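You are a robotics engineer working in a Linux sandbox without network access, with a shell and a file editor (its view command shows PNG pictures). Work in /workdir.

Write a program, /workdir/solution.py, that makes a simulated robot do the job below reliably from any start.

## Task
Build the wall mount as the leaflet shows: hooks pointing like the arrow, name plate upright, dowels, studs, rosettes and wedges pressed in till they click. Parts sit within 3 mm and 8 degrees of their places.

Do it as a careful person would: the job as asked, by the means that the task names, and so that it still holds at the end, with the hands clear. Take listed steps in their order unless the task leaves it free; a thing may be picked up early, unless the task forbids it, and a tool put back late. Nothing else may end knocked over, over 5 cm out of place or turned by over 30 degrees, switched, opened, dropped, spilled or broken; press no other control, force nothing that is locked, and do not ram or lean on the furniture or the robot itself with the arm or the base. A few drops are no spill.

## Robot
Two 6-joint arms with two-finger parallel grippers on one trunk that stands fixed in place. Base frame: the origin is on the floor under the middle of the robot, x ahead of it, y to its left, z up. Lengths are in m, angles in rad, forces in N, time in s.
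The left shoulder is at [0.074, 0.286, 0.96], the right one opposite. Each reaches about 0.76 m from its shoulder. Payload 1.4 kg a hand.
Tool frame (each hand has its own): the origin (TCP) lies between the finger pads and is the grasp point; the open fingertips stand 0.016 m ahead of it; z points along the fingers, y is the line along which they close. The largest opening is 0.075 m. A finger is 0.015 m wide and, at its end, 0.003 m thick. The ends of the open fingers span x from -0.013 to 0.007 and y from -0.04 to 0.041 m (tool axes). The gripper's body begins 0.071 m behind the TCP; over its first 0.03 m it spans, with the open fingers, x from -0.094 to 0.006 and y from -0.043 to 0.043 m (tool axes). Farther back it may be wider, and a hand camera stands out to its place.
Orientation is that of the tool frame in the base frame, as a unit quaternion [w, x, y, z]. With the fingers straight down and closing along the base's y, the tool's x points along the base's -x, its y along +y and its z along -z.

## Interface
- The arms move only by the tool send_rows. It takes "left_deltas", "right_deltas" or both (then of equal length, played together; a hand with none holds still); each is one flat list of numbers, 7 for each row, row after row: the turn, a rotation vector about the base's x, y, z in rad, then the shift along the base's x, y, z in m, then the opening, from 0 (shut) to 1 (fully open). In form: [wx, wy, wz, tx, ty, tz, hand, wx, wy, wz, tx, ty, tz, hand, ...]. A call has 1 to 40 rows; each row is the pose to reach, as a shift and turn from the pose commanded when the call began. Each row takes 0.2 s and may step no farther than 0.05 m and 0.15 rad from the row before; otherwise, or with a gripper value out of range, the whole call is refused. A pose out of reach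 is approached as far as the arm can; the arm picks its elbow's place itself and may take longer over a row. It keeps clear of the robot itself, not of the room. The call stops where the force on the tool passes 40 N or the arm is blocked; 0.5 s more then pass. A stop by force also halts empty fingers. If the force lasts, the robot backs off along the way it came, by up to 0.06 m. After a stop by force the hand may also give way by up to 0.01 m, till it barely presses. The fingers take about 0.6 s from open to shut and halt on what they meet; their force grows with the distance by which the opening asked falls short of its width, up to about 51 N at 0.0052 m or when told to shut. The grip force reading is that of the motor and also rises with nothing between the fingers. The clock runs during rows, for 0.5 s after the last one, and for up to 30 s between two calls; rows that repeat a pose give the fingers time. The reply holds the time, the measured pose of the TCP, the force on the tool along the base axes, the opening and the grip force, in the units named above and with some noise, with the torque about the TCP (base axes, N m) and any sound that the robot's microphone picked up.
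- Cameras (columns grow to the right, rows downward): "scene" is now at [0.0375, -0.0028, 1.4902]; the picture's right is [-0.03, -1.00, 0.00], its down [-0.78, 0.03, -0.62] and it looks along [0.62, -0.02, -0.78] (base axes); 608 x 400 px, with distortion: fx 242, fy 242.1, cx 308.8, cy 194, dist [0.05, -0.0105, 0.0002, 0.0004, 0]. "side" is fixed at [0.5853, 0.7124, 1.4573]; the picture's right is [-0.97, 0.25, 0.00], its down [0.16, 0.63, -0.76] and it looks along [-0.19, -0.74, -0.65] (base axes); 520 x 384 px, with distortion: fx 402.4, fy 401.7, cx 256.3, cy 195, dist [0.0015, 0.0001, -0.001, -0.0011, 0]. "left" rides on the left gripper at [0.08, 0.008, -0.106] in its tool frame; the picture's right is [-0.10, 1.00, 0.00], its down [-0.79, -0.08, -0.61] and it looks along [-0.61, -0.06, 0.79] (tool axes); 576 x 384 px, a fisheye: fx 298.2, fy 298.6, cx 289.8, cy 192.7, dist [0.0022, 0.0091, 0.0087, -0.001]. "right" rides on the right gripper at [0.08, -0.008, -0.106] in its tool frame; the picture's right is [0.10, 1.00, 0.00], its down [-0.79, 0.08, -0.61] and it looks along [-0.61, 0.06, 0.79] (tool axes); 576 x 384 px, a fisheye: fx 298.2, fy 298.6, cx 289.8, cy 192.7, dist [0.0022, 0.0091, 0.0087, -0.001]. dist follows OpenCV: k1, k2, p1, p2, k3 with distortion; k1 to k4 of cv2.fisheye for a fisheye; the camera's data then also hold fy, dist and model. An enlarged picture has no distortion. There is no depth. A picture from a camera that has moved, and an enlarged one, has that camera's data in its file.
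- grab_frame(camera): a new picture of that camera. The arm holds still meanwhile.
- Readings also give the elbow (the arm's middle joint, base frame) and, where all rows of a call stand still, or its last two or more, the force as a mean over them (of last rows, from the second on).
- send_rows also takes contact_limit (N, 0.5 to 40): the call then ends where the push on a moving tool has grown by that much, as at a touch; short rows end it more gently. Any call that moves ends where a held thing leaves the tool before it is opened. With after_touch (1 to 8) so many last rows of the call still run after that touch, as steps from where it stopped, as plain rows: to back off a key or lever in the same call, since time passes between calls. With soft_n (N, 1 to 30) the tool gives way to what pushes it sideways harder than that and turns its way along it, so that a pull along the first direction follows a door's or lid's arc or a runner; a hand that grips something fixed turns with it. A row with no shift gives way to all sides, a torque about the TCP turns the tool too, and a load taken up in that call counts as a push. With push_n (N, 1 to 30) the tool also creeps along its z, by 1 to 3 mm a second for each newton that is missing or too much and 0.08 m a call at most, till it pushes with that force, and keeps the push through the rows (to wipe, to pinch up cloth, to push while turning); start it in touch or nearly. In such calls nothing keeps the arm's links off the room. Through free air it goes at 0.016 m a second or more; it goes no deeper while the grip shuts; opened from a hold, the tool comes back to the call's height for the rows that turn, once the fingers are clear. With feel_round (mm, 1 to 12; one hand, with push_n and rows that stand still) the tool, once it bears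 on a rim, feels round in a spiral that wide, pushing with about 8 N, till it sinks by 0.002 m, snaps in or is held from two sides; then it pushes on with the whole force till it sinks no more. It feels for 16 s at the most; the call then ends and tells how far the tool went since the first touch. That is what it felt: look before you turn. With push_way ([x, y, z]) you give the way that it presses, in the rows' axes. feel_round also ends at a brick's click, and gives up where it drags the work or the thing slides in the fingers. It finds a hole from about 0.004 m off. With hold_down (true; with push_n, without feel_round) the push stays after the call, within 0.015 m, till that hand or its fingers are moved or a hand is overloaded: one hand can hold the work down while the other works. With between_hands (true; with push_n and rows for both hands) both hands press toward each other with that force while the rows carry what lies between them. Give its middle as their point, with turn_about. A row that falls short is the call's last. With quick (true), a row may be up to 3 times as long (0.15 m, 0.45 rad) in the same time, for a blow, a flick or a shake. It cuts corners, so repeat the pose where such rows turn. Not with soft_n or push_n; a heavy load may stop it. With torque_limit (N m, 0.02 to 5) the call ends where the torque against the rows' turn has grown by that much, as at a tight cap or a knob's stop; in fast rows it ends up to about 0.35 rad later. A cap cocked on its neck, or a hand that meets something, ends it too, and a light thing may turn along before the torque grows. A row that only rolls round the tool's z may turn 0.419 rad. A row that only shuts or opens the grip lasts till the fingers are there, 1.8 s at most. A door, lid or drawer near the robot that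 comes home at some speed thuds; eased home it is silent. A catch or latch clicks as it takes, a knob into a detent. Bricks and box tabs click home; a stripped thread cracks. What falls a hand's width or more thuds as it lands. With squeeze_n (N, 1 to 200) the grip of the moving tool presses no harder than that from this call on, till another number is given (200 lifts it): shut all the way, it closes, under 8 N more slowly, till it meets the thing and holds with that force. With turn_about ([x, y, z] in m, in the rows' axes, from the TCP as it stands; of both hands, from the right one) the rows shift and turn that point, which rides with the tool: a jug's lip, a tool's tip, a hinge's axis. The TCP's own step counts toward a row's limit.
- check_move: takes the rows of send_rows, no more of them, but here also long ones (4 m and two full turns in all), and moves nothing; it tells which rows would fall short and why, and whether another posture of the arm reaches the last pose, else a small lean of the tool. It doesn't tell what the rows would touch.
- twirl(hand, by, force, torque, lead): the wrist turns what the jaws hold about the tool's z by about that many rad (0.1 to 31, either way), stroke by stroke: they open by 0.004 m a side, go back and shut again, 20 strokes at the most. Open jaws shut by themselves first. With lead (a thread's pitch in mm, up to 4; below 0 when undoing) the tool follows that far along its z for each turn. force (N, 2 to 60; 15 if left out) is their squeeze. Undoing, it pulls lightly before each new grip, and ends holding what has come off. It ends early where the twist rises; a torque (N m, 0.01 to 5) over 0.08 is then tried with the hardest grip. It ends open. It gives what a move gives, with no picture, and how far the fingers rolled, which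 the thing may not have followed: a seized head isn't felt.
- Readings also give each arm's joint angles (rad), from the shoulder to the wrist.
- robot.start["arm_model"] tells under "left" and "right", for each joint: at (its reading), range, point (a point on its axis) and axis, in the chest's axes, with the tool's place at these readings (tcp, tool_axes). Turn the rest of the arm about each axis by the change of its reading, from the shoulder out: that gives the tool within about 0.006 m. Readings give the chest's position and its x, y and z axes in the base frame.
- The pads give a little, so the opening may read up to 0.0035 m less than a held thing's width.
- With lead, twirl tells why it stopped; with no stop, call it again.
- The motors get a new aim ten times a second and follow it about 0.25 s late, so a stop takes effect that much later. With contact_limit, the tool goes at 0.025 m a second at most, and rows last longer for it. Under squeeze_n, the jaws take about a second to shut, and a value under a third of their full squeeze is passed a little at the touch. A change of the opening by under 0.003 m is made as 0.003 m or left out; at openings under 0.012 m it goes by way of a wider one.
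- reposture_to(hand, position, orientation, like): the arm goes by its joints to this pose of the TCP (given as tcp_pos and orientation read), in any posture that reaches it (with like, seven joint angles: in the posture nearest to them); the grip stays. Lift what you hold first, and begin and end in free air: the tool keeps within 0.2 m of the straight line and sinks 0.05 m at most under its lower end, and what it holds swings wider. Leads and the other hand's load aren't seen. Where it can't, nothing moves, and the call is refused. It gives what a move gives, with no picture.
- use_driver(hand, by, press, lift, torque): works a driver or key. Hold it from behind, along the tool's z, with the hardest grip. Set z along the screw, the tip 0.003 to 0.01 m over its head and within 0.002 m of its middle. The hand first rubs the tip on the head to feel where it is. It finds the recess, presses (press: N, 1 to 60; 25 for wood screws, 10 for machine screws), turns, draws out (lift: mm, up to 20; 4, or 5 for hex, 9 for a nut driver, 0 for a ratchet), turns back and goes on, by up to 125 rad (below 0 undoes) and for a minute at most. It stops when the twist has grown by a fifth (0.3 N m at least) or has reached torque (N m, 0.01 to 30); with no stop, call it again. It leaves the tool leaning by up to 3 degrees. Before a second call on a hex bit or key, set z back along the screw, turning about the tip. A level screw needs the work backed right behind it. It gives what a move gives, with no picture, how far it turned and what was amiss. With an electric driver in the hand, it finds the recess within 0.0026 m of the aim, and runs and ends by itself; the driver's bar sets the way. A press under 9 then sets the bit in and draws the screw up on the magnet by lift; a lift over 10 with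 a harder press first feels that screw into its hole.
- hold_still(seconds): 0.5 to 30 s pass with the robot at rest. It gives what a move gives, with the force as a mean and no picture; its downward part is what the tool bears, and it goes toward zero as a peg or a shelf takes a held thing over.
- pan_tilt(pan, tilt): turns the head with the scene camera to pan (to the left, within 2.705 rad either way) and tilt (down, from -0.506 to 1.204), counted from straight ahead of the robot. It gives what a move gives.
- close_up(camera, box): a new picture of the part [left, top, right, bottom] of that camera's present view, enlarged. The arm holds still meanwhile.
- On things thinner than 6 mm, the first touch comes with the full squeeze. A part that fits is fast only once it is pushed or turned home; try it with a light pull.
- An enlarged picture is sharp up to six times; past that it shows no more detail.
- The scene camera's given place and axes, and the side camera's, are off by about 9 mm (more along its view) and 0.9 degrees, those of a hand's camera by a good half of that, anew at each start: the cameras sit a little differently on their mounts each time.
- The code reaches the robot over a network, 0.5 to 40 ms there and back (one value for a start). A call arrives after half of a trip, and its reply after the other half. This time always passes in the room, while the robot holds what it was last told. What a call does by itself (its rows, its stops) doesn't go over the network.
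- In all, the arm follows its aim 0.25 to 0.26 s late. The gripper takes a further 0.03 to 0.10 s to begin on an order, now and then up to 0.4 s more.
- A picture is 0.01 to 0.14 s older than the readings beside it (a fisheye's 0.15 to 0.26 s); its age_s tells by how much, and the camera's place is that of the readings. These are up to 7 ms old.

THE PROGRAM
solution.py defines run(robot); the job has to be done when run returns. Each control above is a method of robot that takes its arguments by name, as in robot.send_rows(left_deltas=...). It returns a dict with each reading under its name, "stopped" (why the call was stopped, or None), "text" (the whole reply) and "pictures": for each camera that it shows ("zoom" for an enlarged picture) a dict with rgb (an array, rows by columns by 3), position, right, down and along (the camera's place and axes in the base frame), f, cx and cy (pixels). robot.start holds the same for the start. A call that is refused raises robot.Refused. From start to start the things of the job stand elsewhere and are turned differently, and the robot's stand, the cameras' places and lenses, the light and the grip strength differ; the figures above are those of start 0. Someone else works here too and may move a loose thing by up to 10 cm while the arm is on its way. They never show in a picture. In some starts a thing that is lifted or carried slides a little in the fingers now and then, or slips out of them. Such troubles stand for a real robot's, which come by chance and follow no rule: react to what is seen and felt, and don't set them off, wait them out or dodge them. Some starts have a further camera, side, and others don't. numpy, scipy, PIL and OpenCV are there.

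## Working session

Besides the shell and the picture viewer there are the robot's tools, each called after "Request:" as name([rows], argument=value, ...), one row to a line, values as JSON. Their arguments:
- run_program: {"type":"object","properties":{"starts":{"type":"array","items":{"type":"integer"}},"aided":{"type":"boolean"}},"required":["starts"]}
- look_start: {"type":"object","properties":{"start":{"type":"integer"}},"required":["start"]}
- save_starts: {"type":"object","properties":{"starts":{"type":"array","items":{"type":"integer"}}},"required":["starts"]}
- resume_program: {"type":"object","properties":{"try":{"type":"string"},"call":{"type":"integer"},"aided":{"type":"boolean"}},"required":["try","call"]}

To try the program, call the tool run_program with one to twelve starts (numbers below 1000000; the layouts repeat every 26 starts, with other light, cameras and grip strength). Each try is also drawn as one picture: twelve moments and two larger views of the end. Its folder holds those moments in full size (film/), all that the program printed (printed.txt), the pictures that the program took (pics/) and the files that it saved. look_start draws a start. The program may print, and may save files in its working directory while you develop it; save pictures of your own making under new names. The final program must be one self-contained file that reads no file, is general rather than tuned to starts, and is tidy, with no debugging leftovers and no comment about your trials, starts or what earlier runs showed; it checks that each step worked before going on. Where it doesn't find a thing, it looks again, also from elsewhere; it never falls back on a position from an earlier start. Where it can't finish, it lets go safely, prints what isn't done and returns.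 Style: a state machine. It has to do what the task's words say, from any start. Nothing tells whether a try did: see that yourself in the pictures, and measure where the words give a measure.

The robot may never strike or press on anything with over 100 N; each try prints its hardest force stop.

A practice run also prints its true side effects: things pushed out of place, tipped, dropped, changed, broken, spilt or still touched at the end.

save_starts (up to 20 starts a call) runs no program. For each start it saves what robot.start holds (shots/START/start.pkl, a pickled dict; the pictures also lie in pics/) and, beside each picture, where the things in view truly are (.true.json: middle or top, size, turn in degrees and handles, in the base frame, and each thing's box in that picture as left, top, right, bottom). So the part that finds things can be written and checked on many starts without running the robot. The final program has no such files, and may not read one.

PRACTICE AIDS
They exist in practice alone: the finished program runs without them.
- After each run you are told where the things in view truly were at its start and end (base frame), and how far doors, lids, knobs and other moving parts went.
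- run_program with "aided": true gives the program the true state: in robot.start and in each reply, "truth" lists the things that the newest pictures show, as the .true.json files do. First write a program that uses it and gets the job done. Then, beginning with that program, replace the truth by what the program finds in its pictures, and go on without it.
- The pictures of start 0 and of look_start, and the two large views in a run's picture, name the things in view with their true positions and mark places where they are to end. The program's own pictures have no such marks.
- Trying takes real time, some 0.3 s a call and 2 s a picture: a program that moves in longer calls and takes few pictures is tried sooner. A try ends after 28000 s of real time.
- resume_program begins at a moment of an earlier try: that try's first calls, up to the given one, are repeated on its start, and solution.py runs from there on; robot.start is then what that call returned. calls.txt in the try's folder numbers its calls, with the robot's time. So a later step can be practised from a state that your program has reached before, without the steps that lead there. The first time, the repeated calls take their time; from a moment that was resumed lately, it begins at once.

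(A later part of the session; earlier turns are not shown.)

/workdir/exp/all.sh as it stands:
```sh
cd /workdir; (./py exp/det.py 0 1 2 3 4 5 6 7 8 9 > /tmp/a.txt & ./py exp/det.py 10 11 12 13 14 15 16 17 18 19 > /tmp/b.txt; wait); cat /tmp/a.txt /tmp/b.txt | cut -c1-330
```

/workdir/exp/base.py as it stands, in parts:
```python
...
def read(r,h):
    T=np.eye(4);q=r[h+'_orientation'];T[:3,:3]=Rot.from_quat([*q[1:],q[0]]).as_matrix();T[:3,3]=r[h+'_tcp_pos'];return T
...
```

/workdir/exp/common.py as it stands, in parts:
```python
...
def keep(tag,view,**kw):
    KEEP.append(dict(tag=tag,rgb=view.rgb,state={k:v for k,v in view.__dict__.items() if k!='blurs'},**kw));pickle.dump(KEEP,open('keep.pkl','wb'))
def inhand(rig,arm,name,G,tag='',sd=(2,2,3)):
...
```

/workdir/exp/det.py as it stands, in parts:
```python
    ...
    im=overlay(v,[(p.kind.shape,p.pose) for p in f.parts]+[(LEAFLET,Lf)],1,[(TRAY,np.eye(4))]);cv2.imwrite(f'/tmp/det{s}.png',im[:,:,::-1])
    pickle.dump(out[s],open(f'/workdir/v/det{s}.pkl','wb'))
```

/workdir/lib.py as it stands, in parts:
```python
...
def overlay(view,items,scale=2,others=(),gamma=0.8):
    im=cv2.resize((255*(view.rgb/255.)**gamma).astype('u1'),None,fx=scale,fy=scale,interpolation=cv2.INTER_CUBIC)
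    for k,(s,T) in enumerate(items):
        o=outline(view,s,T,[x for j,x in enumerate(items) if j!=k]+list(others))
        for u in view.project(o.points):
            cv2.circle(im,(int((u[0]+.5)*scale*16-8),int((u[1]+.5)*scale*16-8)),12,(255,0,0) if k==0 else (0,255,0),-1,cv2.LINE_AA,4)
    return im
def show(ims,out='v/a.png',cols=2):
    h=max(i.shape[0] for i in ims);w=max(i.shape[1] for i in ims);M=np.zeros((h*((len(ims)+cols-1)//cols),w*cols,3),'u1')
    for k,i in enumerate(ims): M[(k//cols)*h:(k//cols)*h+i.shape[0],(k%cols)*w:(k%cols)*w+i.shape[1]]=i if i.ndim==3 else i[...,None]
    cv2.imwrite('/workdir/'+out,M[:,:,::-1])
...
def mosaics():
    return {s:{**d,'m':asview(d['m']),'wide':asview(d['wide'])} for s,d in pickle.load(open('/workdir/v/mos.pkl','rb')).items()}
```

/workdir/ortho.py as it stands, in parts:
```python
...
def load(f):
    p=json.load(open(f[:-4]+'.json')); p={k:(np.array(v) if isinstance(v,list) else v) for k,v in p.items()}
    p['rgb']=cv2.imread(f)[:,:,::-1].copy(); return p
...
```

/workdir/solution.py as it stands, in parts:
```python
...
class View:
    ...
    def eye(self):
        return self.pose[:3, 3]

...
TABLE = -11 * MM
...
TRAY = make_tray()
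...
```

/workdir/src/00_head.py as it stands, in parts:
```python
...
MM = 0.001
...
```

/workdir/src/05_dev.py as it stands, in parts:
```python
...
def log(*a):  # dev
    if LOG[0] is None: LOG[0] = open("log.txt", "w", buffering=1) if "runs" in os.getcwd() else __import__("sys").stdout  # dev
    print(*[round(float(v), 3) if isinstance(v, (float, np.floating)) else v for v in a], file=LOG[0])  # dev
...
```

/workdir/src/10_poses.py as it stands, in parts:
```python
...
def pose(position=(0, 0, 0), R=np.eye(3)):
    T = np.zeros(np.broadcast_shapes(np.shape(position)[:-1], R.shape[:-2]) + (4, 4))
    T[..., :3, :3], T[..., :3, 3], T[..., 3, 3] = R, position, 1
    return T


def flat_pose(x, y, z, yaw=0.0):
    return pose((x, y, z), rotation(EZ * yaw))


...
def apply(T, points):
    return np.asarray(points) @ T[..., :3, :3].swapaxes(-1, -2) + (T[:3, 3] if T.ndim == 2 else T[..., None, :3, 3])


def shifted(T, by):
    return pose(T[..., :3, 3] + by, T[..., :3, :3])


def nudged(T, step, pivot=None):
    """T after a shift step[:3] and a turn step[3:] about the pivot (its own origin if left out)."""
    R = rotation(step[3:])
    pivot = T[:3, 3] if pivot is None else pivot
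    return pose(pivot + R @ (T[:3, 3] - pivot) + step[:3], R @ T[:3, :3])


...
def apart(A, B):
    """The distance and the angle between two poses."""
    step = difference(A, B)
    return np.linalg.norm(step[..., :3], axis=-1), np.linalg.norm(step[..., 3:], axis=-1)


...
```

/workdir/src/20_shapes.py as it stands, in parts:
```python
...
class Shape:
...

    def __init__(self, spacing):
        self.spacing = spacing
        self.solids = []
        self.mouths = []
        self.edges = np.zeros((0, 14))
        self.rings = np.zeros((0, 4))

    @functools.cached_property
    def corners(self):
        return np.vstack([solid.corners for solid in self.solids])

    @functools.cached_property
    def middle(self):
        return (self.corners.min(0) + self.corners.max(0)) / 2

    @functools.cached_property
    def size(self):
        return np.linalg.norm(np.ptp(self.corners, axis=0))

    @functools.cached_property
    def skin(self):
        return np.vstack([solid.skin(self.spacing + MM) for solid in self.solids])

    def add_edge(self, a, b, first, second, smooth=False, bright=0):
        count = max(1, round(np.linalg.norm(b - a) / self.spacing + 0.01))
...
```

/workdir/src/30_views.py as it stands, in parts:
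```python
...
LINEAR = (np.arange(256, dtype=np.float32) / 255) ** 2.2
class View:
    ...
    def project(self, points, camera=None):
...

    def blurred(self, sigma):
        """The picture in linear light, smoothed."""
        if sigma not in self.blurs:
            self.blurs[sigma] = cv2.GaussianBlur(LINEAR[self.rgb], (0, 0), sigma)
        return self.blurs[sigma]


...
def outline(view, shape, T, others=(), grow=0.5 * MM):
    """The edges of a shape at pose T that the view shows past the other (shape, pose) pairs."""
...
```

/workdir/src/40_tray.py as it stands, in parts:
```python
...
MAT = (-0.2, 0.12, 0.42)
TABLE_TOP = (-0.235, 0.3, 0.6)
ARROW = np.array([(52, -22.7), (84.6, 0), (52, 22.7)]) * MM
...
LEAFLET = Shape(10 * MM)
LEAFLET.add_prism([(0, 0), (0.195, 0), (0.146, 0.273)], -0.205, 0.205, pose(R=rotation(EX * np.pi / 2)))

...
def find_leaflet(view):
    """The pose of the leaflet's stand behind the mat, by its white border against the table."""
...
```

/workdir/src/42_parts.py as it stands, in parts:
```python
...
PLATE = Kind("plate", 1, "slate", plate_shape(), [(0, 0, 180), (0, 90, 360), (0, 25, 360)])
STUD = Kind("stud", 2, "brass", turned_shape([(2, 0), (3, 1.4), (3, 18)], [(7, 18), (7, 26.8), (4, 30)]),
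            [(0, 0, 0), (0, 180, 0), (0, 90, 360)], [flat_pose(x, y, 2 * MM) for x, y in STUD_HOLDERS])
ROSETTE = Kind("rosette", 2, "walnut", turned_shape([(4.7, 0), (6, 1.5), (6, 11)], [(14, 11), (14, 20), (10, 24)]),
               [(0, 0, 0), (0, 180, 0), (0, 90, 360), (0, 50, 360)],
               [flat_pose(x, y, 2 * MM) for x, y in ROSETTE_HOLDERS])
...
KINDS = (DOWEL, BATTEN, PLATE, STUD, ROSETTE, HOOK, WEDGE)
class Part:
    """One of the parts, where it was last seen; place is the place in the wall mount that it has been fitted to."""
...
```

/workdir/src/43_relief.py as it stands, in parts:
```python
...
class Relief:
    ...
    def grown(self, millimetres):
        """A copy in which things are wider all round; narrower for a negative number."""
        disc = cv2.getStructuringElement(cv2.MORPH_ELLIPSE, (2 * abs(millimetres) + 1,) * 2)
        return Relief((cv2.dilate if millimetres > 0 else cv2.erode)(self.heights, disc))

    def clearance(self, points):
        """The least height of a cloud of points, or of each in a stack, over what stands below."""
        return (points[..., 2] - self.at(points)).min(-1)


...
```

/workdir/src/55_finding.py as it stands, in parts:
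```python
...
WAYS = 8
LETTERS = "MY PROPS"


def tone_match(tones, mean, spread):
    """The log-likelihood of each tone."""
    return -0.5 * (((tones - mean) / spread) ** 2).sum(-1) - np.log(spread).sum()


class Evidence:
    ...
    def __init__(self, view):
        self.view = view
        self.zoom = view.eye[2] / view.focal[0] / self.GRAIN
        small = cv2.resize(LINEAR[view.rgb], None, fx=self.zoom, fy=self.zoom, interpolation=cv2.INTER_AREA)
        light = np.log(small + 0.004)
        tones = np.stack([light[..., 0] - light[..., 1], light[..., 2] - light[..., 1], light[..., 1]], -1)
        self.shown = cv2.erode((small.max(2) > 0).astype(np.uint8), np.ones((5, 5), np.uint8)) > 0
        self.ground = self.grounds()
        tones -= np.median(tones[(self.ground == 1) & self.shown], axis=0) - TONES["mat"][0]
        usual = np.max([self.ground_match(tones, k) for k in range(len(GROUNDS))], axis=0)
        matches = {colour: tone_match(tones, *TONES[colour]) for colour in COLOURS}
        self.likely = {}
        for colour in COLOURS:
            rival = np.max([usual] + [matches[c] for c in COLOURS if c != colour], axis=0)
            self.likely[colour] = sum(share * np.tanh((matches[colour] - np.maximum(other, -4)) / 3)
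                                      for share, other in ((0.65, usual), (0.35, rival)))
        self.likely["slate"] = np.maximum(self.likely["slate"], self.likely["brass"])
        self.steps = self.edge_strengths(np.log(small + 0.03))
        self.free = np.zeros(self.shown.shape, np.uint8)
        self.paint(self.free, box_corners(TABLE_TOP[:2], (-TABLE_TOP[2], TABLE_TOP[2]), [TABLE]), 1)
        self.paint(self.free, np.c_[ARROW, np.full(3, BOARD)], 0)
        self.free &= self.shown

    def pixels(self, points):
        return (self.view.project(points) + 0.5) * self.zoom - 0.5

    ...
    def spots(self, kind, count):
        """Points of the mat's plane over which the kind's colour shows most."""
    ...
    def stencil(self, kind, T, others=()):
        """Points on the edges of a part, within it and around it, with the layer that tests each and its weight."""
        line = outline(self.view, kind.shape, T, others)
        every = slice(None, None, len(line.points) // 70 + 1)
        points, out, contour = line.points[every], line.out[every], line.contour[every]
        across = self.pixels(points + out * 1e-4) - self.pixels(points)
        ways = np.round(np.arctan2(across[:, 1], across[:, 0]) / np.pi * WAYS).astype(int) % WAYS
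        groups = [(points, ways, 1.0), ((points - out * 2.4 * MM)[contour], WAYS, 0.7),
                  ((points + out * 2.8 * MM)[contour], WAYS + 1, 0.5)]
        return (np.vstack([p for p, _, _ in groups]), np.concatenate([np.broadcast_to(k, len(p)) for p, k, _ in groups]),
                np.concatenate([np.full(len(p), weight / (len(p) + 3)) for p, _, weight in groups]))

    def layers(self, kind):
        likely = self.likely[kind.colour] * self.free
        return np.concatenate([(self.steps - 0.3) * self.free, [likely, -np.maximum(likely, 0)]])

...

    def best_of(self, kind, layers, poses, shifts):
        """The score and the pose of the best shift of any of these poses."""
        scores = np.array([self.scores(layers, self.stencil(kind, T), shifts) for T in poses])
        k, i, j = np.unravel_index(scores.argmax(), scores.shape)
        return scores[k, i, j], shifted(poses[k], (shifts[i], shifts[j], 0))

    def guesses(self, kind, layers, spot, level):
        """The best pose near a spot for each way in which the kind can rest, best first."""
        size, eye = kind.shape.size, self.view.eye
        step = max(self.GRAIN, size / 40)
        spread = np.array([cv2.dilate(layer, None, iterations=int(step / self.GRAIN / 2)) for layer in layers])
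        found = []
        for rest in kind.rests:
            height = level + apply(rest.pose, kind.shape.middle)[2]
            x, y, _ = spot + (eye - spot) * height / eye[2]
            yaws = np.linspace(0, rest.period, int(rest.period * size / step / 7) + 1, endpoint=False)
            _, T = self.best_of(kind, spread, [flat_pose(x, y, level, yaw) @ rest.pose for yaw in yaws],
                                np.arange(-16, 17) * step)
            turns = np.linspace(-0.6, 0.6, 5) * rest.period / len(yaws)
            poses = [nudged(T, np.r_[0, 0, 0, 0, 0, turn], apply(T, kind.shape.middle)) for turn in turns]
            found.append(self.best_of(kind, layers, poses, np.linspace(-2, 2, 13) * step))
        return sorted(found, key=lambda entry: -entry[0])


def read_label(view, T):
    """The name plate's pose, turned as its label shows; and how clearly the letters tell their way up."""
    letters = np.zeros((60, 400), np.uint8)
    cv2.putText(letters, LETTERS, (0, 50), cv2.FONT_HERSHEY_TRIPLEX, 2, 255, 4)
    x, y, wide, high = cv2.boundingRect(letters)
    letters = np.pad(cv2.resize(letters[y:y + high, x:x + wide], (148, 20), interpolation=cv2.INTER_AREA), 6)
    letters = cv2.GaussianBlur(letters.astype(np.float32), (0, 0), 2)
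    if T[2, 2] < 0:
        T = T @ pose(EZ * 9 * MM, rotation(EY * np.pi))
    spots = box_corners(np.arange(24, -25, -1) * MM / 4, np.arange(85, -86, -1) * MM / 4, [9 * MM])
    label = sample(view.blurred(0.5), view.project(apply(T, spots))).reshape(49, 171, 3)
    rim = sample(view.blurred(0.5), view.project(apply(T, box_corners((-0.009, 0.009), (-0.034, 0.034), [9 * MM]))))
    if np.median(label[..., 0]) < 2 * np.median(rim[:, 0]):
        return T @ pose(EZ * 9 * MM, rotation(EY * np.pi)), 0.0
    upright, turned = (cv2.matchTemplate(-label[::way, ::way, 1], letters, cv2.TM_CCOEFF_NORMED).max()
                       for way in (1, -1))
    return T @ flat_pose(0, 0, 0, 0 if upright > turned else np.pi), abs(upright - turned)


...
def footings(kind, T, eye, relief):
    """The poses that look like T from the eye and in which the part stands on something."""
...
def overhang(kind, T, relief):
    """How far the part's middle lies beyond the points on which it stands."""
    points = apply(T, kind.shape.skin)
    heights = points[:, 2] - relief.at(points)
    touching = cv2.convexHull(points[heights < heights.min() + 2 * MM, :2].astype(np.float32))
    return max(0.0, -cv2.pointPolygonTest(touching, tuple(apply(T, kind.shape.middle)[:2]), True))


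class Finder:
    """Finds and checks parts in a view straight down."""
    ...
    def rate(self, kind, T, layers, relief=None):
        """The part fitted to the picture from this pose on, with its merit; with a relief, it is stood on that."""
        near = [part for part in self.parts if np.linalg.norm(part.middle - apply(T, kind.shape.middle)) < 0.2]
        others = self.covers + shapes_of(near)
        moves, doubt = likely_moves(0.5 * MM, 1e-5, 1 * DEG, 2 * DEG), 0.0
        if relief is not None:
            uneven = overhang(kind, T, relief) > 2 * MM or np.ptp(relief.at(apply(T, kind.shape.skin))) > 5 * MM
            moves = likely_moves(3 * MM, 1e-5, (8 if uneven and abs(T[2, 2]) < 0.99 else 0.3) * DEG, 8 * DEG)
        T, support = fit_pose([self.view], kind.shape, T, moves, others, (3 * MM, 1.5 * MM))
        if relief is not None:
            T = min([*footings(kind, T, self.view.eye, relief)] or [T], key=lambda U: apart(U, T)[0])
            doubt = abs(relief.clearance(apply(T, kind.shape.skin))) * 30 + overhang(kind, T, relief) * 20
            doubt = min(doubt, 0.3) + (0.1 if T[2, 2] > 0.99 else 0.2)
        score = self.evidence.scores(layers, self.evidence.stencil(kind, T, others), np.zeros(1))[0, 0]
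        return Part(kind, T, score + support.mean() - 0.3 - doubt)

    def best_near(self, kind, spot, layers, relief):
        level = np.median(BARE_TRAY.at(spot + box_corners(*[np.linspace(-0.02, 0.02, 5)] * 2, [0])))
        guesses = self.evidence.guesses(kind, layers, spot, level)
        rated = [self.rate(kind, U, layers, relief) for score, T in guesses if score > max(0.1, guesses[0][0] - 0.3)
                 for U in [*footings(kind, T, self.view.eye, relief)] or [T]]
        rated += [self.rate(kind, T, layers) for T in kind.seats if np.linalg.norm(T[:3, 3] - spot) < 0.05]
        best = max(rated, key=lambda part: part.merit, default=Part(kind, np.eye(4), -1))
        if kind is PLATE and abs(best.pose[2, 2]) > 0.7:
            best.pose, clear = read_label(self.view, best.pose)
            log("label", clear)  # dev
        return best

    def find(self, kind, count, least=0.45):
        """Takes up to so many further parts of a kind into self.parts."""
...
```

```bash
cd /workdir && cat > /tmp/s.py <<'E'
from lib import *
M=mosaics();ims=[]
for s,kind,c in ((7,ROSETTE,None),(14,PLATE,(-.205,-.1)),(17,STUD,None)):
    v=M[s]['m'];K={k.name:k for k in KINDS}
    known=[Part(K[n],T) for n,T in pickle.load(open(f'v/det{s}.pkl','rb')) if not(s==14 and n=='plate')]
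    f=Finder(v,known,[(LEAFLET,find_leaflet(M[s]['wide']))]);print(f.evidence.spots(kind,5));f.find(kind,1,.2);p=f.parts[-1];print(p.middle,p.merit,p.pose[2,2])
    u=v.project(p.middle if c is None else [*c,0]).astype(int);sl=np.s_[max(u[1]-70,0)*4:(u[1]+70)*4,(u[0]-80)*4:(u[0]+80)*4]
    ims.append(overlay(v,[(kind.shape,p.pose)],4,[(TRAY,np.eye(4))])[sl])
show(ims,cols=3)
E
./py /tmp/s.py
```

```text
[array([-0.0763, -0.3523,  0.    ]), array([-0.0919, -0.3355,  0.    ]), array([-0.0535, -0.3535,  0.    ]), array([-0.0979, -0.3607,  0.    ]), array([-0.0679, -0.3307,  0.    ])]
    rosette [0.42, 0.43, 0.03, 0.42, 0.43]
[-0.0848 -0.3417  0.0114] 0.4256911173089514 0.6433510119754173
[array([-0.2107, -0.0859,  0.    ]), array([ 0.2597, -0.2059,  0.    ]), array([-0.2119, -0.1315,  0.    ]), array([-0.0031,  0.3485,  0.    ]), array([ 0.2153, -0.1951,  0.    ])]
label 0.0
label 0.0
    plate [0.38, 0.56, 0.34, -1.0, 0.54, -0.76, 0.1]
[ 0.2499 -0.2034  0.005 ] 0.5636545601100509 -0.008454342091343804
[array([0.0065, 0.3065, 0.    ]), array([-0.0415, -0.1759,  0.    ]), array([-0.1135,  0.3965,  0.    ]), array([-0.0571, -0.1687,  0.    ]), array([ 0.0521, -0.1795,  0.    ])]
    stud [-0.37, 0.11, -1.0, 0.11, -1.0, 0.71, 0.11]
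[-0.1696  0.148   0.028 ] 0.7129969806385974 0.9999999784358421
```

View /workdir/v/a.png

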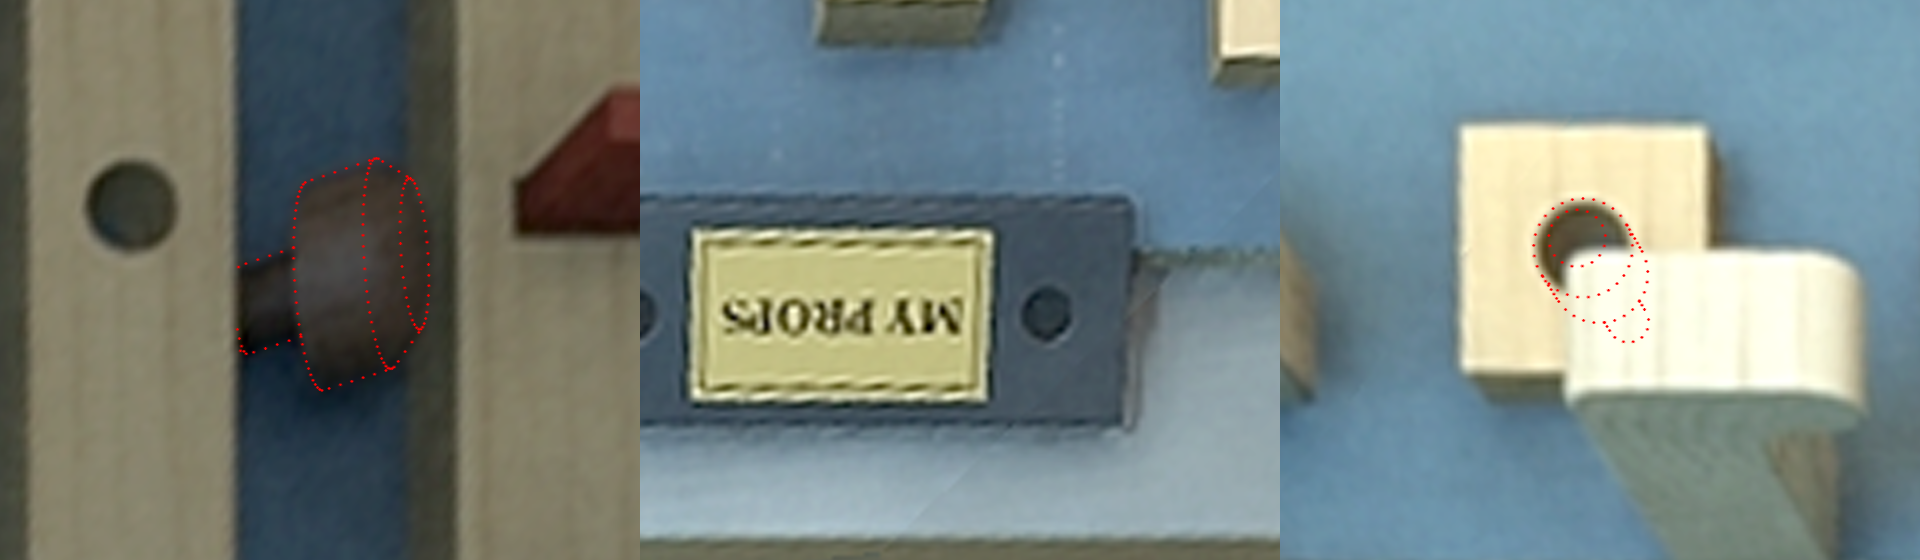

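```bash
cd /workdir && python3 - <<'E'
p='/workdir/src/30_views.py';t=open(p).read()
t=t.replace('''    def blurred(self, sigma):
        """The picture in linear light, smoothed."""
        if sigma not in self.blurs:
            self.blurs[sigma] = cv2.GaussianBlur(LINEAR[self.rgb], (0, 0), sigma)
''','''    @functools.cached_property
    def light(self):
        """The picture in linear light, brightened if it is dark."""
        light = LINEAR[self.rgb]
        return light / np.float32(np.clip(np.percentile(light[::5, ::5], 97) / 0.7, 0.25, 1))

    def blurred(self, sigma):
        if sigma not in self.blurs:
            self.blurs[sigma] = cv2.GaussianBlur(self.light, (0, 0), sigma)
''')
open(p,'w').write(t)
p='/workdir/src/55_finding.py';t=open(p).read()
t=t.replace("cv2.resize(LINEAR[view.rgb],","cv2.resize(view.light,")
t=t.replace('''((points - out * 2.4 * MM)[contour], WAYS, 0.7),
''','''((points - out * 2.4 * MM)[contour], WAYS, 0.45),
                  (0.4 * points[contour][::2] + 0.6 * apply(T, kind.shape.middle), WAYS, 0.25),
''')
t=t.replace('''        return Part(kind, T, score + support.mean() - 0.3 - doubt)''','''        shown = min(1.0, 1.6 * len(support) / max(len(outline(self.view, kind.shape, T).points), 1))
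        return Part(kind, T, (score + support.mean()) * shown - 0.3 - doubt)''')
open(p,'w').write(t)
p='/workdir/src/40_tray.py';t=open(p).read()
t=t.replace("TABLE_TOP = (-0.235, 0.3, 0.6)","TABLE_TOP = (-0.24, 0.3, 0.61)")
open(p,'w').write(t)
p='/workdir/exp/common.py';t=open(p).read()
t=t.replace("if k!='blurs'","if k not in('blurs','light')")
open(p,'w').write(t)
E
X=1 bash exp/all.sh
```

```text
0 19 1.0+5.0s d0.81 b1.14 p1.37 s0.86 r1.04 h1.11 w1.37 []
1 19 0.9+5.2s d1.03 b1.00 p1.16 s1.10 r0.90 h0.89 w1.36 ['X plate 0.43']
2 19 0.9+7.8s d0.92 b1.15 p1.20 s0.88 r0.81 h0.96 w1.31 []
3 19 0.9+7.7s d0.90 b1.12 p1.21 s1.00 r0.99 h0.72 w1.33 []
4 19 1.0+9.6s d0.76 b1.09 p1.23 s1.01 r0.89 h1.00 w1.24 []
5 19 1.2+15.7s d0.86 b1.06 p1.27 s1.11 r0.92 h0.74 w1.34 ['hook e=[2. 1. 0.] tilt 0/0 m1.14', 'X plate 0.66']
6 19 0.9+11.4s d0.88 b1.24 p0.88 s0.67 r0.98 h0.66 w1.38 []
7 19 1.0+7.0s d0.83 b1.09 p1.24 s0.94 r0.54 h0.88 w1.29 ['X plate 0.39']
8 19 1.3+18.6s d0.74 b0.99 p1.14 s0.96 r0.84 h0.61 w1.25 ['dowel e=[ 11.  -5. -10.] tilt 92/0 m0.87']
9 19 1.0+8.5s d0.89 b1.06 p1.24 s0.73 r0.91 h0.62 w1.32 []
10 19 1.0+10.1s d0.79 b1.11 p1.28 s0.88 r0.97 h0.81 w1.23 []
11 19 0.9+6.3s d0.87 b1.08 p1.35 s0.99 r0.87 h0.87 w1.28 ['X stud 0.31']
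12 19 0.9+5.3s d0.84 b1.04 p1.15 s1.00 r0.64 h1.01 w1.31 []
13 19 0.9+9.3s d0.99 b1.06 p1.31 s1.07 r1.02 h0.72 w1.30 []
14 19 0.9+8.9s d1.00 b1.18 p0.54 s1.00 r0.84 h0.85 w1.36 ['plate yaw 78', 'plate e=[ 459. -122.    5.] tilt 90/27 m0.54', 'X plate 0.52']
15 19 0.9+7.8s d0.80 b1.14 p1.13 s1.13 r1.03 h0.93 w1.23 []
16 19 1.2+10.3s d0.73 b1.09 p1.07 s1.08 r0.75 h0.74 w1.35 []
17 19 0.9+12.2s d0.70 b1.19 p1.24 s0.96 r0.83 h0.62 w1.31 ['X dowel 0.39', 'X stud 0.46']
18 19 0.9+11.6s d1.01 b1.21 p0.97 s0.88 r0.87 h0.83 w1.34 ['X dowel 0.40']
19 19 1.0+8.9s d0.88 b1.10 p1.35 s1.09 r0.92 h0.84 w1.38 []
```

```bash
cd /workdir && cat > /tmp/s.py <<'E'
from lib import *
M=mosaics();ims=[]
s=14;v=M[s]['m'];K={k.name:k for k in KINDS}
known=[Part(K[n],T) for n,T in pickle.load(open(f'v/det{s}.pkl','rb')) if n!='plate']
f=Finder(v,known,[(LEAFLET,find_leaflet(M[s]['wide']))]);e=f.evidence;L=e.layers(PLATE);rel=BARE_TRAY.grown(-1)
print([t[1:4] for t in M[s]['truth'] if t[0]=='plate'])
for sp in e.spots(PLATE,2):
  for sc,T in e.guesses(PLATE,L,sp,TABLE):
    print(sp,sc,apply(T,PLATE.shape.middle),T[:3,2],[apply(U,PLATE.shape.middle) for U in footings(PLATE,T,v.eye,rel)])
    for U in [*footings(PLATE,T,v.eye,rel)] or [T]:
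        p=f.rate(PLATE,U,L,rel);pts,ly,w=e.stencil(PLATE,p.pose);px=e.pixels(pts).round().astype(int);val=L[ly,px[:,1].clip(0,447),px[:,0]]
        print('   ',p.merit,p.middle,p.pose[:3,2],[val[m].mean().round(2) for m in(ly<8,ly==8,ly==9)],overhang(PLATE,p.pose,rel),rel.clearance(apply(p.pose,PLATE.shape.skin)))
l=np.log(v.blurred(1)+.004);u=v.project([[-.205,-.135,0],[-.19,-.135,0],[-.17,-.03,0]]).astype(int)
for x,y in u: print(l[y,x,0]-l[y,x,1],l[y,x,2]-l[y,x,1],l[y,x,1])
E
./py /tmp/s.py
```

```text
[(array([-0.209, -0.081,  0.   ]), 90.0, 27)]
[-0.2107 -0.0859  0.    ] 0.5995588 [-0.2193 -0.0802  0.005 ] [1. 0. 0.] [array([-0.2193, -0.0802,  0.005 ])]
    0.5168909312202328 [-0.2191 -0.0813  0.0051] [ 1.     -0.0014  0.0015] [np.float32(0.36), np.float32(0.4), np.float32(-0.16)] 0.0 -5.960464413701239e-11
[-0.2107 -0.0859  0.    ] 0.5763459 [-0.2122 -0.0813 -0.0002] [0.4226 0.     0.9063] [array([-0.2143, -0.0809,  0.0063])]
    0.26364018410121126 [-0.2142 -0.0813  0.0064] [ 0.5004 -0.0007  0.8658] [np.float32(0.45), np.float32(0.39), np.float32(-0.24)] 0.02434055172755492 0.0001488733705454488
[-0.2107 -0.0859  0.    ] 0.5704487 [-0.2085 -0.0825 -0.0065] [0. 0. 1.] [array([-0.2122, -0.0818,  0.0045])]
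    0.19988436559706313 [-0.2133 -0.0813  0.0046] [-0.0031 -0.0006  1.    ] [np.float32(0.52), np.float32(0.18), np.float32(-0.22)] 0.016008772784875145 9.952825842095317e-05
[ 0.2597 -0.2059  0.    ] 0.76869583 [ 0.2478 -0.2047  0.005 ] [0.225  0.9744 0.    ] [array([ 0.2478, -0.2047,  0.005 ])]
    0.5414196434226033 [ 0.2499 -0.2034  0.005 ] [ 0.1973  0.9803 -0.0085] [np.float32(0.46), np.float32(0.6), np.float32(-0.08)] 0.0 -5.960464413701239e-11
[ 0.2597 -0.2059  0.    ] 0.24845026 [ 0.237  -0.1913 -0.0065] [0. 0. 1.] [array([ 0.237 , -0.1913, -0.0065])]
    0.026164789539299904 [ 0.2372 -0.1925 -0.0065] [ 0.0004 -0.0003  1.    ] [np.float32(0.16), np.float32(0.19), np.float32(-0.11)] 0.0 -5.960464413701239e-11
[ 0.2597 -0.2059  0.    ] 0.21613708 [ 0.2476 -0.1944 -0.0002] [-0.1236 -0.4042  0.9063] [array([ 0.2476, -0.1944, -0.0002])]
    -0.4435933372011134 [ 0.2452 -0.1948  0.0012] [-0.1157 -0.4216  0.8993] [np.float32(0.08), np.float32(0.19), np.float32(-0.04)] 0.011058641180655419 -5.960464413701239e-11
-0.44043422 0.17849493 -1.9475124
-0.7626908 0.4862858 -1.7359331
-0.7612201 0.45209348 -1.5603613
```

```bash
cd /workdir && python3 - <<'E'
p='/workdir/src/55_finding.py';t=open(p).read()
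t=t.replace('''            _, T = self.best_of(kind, spread, [flat_pose(x, y, level, yaw) @ rest.pose for yaw in yaws],
                                np.arange(-16, 17) * step)
            turns = np.linspace(-0.6, 0.6, 5) * rest.period / len(yaws)
            poses = [nudged(T, np.r_[0, 0, 0, 0, 0, turn], apply(T, kind.shape.middle)) for turn in turns]
            found.append(self.best_of(kind, layers, poses, np.linspace(-2, 2, 13) * step))
''','''            turns = np.linspace(-0.6, 0.6, 5) * rest.period / len(yaws) if rest.period else [0]
            for half in np.array_split(yaws, 2 if rest.period > 4 else 1):
                _, T = self.best_of(kind, spread, [flat_pose(x, y, level, yaw) @ rest.pose for yaw in half],
                                    np.arange(-16, 17) * step)
                poses = [nudged(T, np.r_[0, 0, 0, 0, 0, turn], apply(T, kind.shape.middle)) for turn in turns]
                found.append(self.best_of(kind, layers, poses, np.linspace(-2, 2, 13) * step))
''').replace("for each way in which the kind can rest, best first","for each way in which the kind can rest and face, best first")
open(p,'w').write(t)
p='/workdir/src/40_tray.py';t=open(p).read()
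t=t.replace("[(0, 0), (0.195, 0), (0.146, 0.273)], -0.205, 0.205","[(-0.008, 0), (0.2, 0), (0.142, 0.28)], -0.22, 0.22")
open(p,'w').write(t)
E
X=1 bash exp/all.sh
```

```text
0 19 1.1+5.5s d0.81 b1.14 p1.37 s0.86 r1.04 h1.11 w1.37 []
1 19 0.9+5.9s d1.03 b1.00 p1.16 s1.10 r0.90 h0.89 w1.36 []
2 19 1.0+7.0s d0.92 b1.15 p1.20 s0.88 r0.81 h0.96 w1.31 []
3 19 1.0+8.3s d0.90 b1.12 p1.21 s1.00 r0.99 h0.72 w1.33 []
4 19 0.9+5.6s d0.76 b1.09 p1.23 s1.01 r0.89 h1.00 w1.24 []
5 19 0.9+13.7s d0.86 b1.06 p1.27 s1.11 r0.92 h0.74 w1.34 ['hook e=[2. 1. 0.] tilt 0/0 m1.14', 'X plate 0.66']
6 19 0.9+11.7s d0.88 b1.24 p0.88 s0.67 r0.98 h0.67 w1.38 []
7 19 0.9+7.1s d0.83 b1.09 p1.24 s0.94 r0.54 h0.88 w1.29 ['X plate 0.39']
8 19 0.9+12.1s d0.74 b0.99 p1.14 s0.96 r0.84 h0.61 w1.25 ['dowel e=[ 11.  -5. -10.] tilt 92/0 m0.87']
9 19 0.8+9.2s d0.89 b1.06 p1.24 s0.73 r0.91 h0.62 w1.32 []
10 19 1.2+10.3s d0.79 b1.11 p1.28 s0.88 r0.97 h0.81 w1.23 []
11 19 0.9+6.4s d0.87 b1.08 p1.35 s0.99 r0.86 h0.87 w1.28 ['X stud 0.31']
12 19 0.9+6.0s d0.84 b1.04 p1.15 s1.00 r0.64 h1.01 w1.31 []
13 19 1.1+9.0s d0.57 b1.06 p1.31 s1.07 r1.02 h0.72 w1.30 []
14 19 0.9+9.1s d1.00 b1.18 p0.51 s1.00 r0.84 h0.86 w1.36 ['plate yaw 135', 'plate e=[-10.  -0.   5.] tilt 90/27 m0.51', 'X plate 0.32']
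15 19 0.9+7.1s d0.80 b1.14 p1.13 s1.13 r1.03 h0.93 w1.23 []
16 19 1.0+11.2s d0.73 b1.09 p1.07 s1.08 r0.75 h0.74 w1.35 []
17 19 0.8+12.0s d0.70 b1.19 p1.24 s0.96 r0.83 h0.62 w1.31 ['X dowel 0.42', 'X stud 0.46']
18 19 0.9+12.3s d1.01 b1.21 p0.97 s0.88 r0.87 h0.83 w1.34 []
19 19 0.9+8.7s d0.88 b1.10 p1.35 s1.09 r0.92 h0.84 w1.38 []
```

```bash
cd /workdir && ./py /tmp/s.py | head -12 | cut -c1-200; grep -A14 '"name plate"' shots/14/pics/000_scene.true.json | tr -d ' \n' | cut -c1-400
```

```text
[(array([-0.209, -0.081,  0.   ]), 90.0, 27)]
[-0.2107 -0.0859  0.    ] 0.5995588 [-0.2193 -0.0802  0.005 ] [1. 0. 0.] [array([-0.2193, -0.0802,  0.005 ])]
    0.5168909312202328 [-0.2191 -0.0813  0.0051] [ 1.     -0.0014  0.0015] [np.float32(0.36), np.float32(0.4), np.float32(-0.16)] 0.0 -5.960464413701239e-11
[-0.2107 -0.0859  0.    ] 0.5763459 [-0.2122 -0.0813 -0.0002] [0.4226 0.     0.9063] [array([-0.2143, -0.0809,  0.0063])]
    0.26364018410121126 [-0.2142 -0.0813  0.0064] [ 0.5004 -0.0007  0.8658] [np.float32(0.45), np.float32(0.39), np.float32(-0.24)] 0.02434055172755492 0.0001488733705454488
[-0.2107 -0.0859  0.    ] 0.5704487 [-0.2085 -0.0825 -0.0065] [0. 0. 1.] [array([-0.2122, -0.0818,  0.0045])]
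    0.19988436559706313 [-0.2133 -0.0813  0.0046] [-0.0031 -0.0006  1.    ] [np.float32(0.52), np.float32(0.18), np.float32(-0.22)] 0.016008772784875145 9.952825842095317e-05
[-0.2107 -0.0859  0.    ] 0.5667482 [-0.2116 -0.0825  0.005 ] [ 0.9925 -0.1219  0.    ] [array([-0.2116, -0.0825,  0.005 ])]
    0.33815973441398195 [-0.212  -0.0816  0.005 ] [ 0.9906 -0.1365  0.0009] [np.float32(0.33), np.float32(0.51), np.float32(-0.17)] 0.0 -5.960464413701239e-11
[-0.2107 -0.0859  0.    ] 0.5060874 [-0.2122 -0.0821 -0.0002] [ 0.4195 -0.0515  0.9063] [array([-0.2158, -0.0813,  0.0108])]
    0.026054004044874124 [-0.2143 -0.081   0.0063] [ 0.3673 -0.0958  0.9252] [np.float32(0.44), np.float32(0.25), np.float32(-0.21)] 0.014867399451647237 -4.4573800402459163e-05
[-0.2119 -0.1315  0.    ] 0.5297118 [-0.212  -0.1024  0.005 ] [1. 0. 0.] [array([-0.212 , -0.1024,  0.005 ])]
{"time_s":0.0,"things":[{"name":"walnutbatten","centre":[0.468,0.293,0.758],"size":[0.04,0.186,0.014],"yaw":-90.0,"tilt":0,"foot_top_z":[0.751,0.765],"box":[223,199,239,225]},{"name":"pinehook","centre":[0.457,0.4,0.786],"size":[0.019,0.04,0.07],"yaw":138.0,"tilt":0,"foot_top_z":[0.751,0.821],"box":[191,181,208,201]},{"name":"pinehook","centre":[0.402,0.401,0.786],"size":[0.019,0.04,0.07],"yaw":-2
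```

```bash
cd /workdir && python3 - <<'E'
p='/workdir/src/55_finding.py';t=open(p).read()
i=t.index("    def best_of");j=t.index("def read_label")
t=t[:i]+'''    def best_shift(self, kind, layers, T, shifts):
        """The score and the pose of the best shift of this pose."""
        scores = self.scores(layers, self.stencil(kind, T), shifts)
        i, j = np.unravel_index(scores.argmax(), scores.shape)
        return Guess(scores[i, j], shifted(T, (shifts[i], shifts[j], 0)))

    def guesses(self, kind, layers, spot, level):
        """Near a spot, for each way in which the kind can rest: the best pose, and the best that faces elsewhere."""
        size, eye = kind.shape.size, self.view.eye
        step = max(self.GRAIN, size / 40)
        spread = np.array([cv2.dilate(layer, None, iterations=int(step / self.GRAIN / 2)) for layer in layers])
        found = []
        for rest in kind.rests:
            height = level + apply(rest.pose, kind.shape.middle)[2]
            x, y, _ = spot + (eye - spot) * height / eye[2]
            yaws = np.linspace(0, rest.period, int(rest.period * size / step / 7) + 1, endpoint=False)
            rough = best_first(self.best_shift(kind, spread, flat_pose(x, y, level, yaw) @ rest.pose,
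                                               np.arange(-16, 17) * step) for yaw in yaws)
            elsewhere = [guess for guess in rough if apart(guess.pose, rough[0].pose)[1] > 2] if rest.period > 4 else []
            turns = np.linspace(-0.6, 0.6, 5) * rest.period / len(yaws) if rest.period else [0]
            for _, T in rough[:1] + elsewhere[:1]:
                poses = [nudged(T, np.r_[0, 0, 0, 0, 0, turn], apply(T, kind.shape.middle)) for turn in turns]
                found += best_first(self.best_shift(kind, layers, U, np.linspace(-2, 2, 13) * step) for U in poses)[:1]
        return best_first(found)


'''+t[j:]
t=t.replace('''def tone_match''','''Guess = namedtuple("Guess", "score pose")


def best_first(guesses):
    return sorted(guesses, key=lambda guess: -guess.score)


def tone_match''',1).replace('LETTERS = "MY PROPS"\n\n\nGuess','LETTERS = "MY PROPS"\nGuess').replace("guesses[0][0]","guesses[0].score")
open(p,'w').write(t)
E
./py exp/det.py 14 13 8 5| cut -c1-200;  ./py /tmp/s.py | head -12 | cut -c1-200
```

```text
14 19 1.0+6.3s d1.00 b1.18 p0.63 s1.00 r0.84 h0.85 w1.36 []
13 19 1.0+7.6s d0.57 b1.06 p1.31 s1.07 r1.02 h0.72 w1.30 []
8 19 0.9+10.6s d0.74 b0.99 p1.14 s0.96 r0.84 h0.66 w1.25 ['dowel e=[ 11.  -5. -10.] tilt 92/0 m0.87']
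5 19 0.9+9.3s d0.86 b1.06 p1.27 s1.11 r0.92 h0.74 w1.34 ['hook e=[2. 1. 0.] tilt 0/0 m1.14']
[(array([-0.209, -0.081,  0.   ]), 90.0, 27)]
[-0.2107 -0.0859  0.    ] 0.5995588 [-0.2193 -0.0802  0.005 ] [1. 0. 0.] [array([-0.2193, -0.0802,  0.005 ])]
    0.5168909312202328 [-0.2191 -0.0813  0.0051] [ 1.     -0.0014  0.0015] [np.float32(0.36), np.float32(0.4), np.float32(-0.16)] 0.0 -5.960464413701239e-11
[-0.2107 -0.0859  0.    ] 0.5763459 [-0.2122 -0.0813 -0.0002] [0.4226 0.     0.9063] [array([-0.2143, -0.0809,  0.0063])]
    0.26364018410121126 [-0.2142 -0.0813  0.0064] [ 0.5004 -0.0007  0.8658] [np.float32(0.45), np.float32(0.39), np.float32(-0.24)] 0.02434055172755492 0.0001488733705454488
[-0.2107 -0.0859  0.    ] 0.5704487 [-0.2085 -0.0825 -0.0065] [0. 0. 1.] [array([-0.2122, -0.0818,  0.0045])]
    0.19988436559706313 [-0.2133 -0.0813  0.0046] [-0.0031 -0.0006  1.    ] [np.float32(0.52), np.float32(0.18), np.float32(-0.22)] 0.016008772784875145 9.952825842095317e-05
[-0.2107 -0.0859  0.    ] 0.5479579 [-0.2091 -0.0813 -0.0002] [-0.4226  0.      0.9063] [array([-0.2093, -0.0813,  0.0003])]
    0.6432890631254184 [-0.2096 -0.0814  0.0007] [-0.4827  0.0004  0.8758] [np.float32(0.54), np.float32(0.12), np.float32(-0.24)] 0.0 -5.960464413701239e-11
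[-0.2107 -0.0859  0.    ] 0.53932 [-0.22   -0.0817  0.005 ] [-0.9986 -0.0523  0.    ] [array([-0.22  , -0.0817,  0.005 ])]
    0.258191569593184 [-0.2206 -0.0813  0.0051] [-0.9967 -0.081  -0.0034] [np.float32(0.35), np.float32(0.45), np.float32(-0.2)] 0.0 -5.960464413701239e-11
[-0.2119 -0.1315  0.    ] 0.5297118 [-0.212  -0.1024  0.005 ] [1. 0. 0.] [array([-0.212 , -0.1024,  0.005 ])]
```

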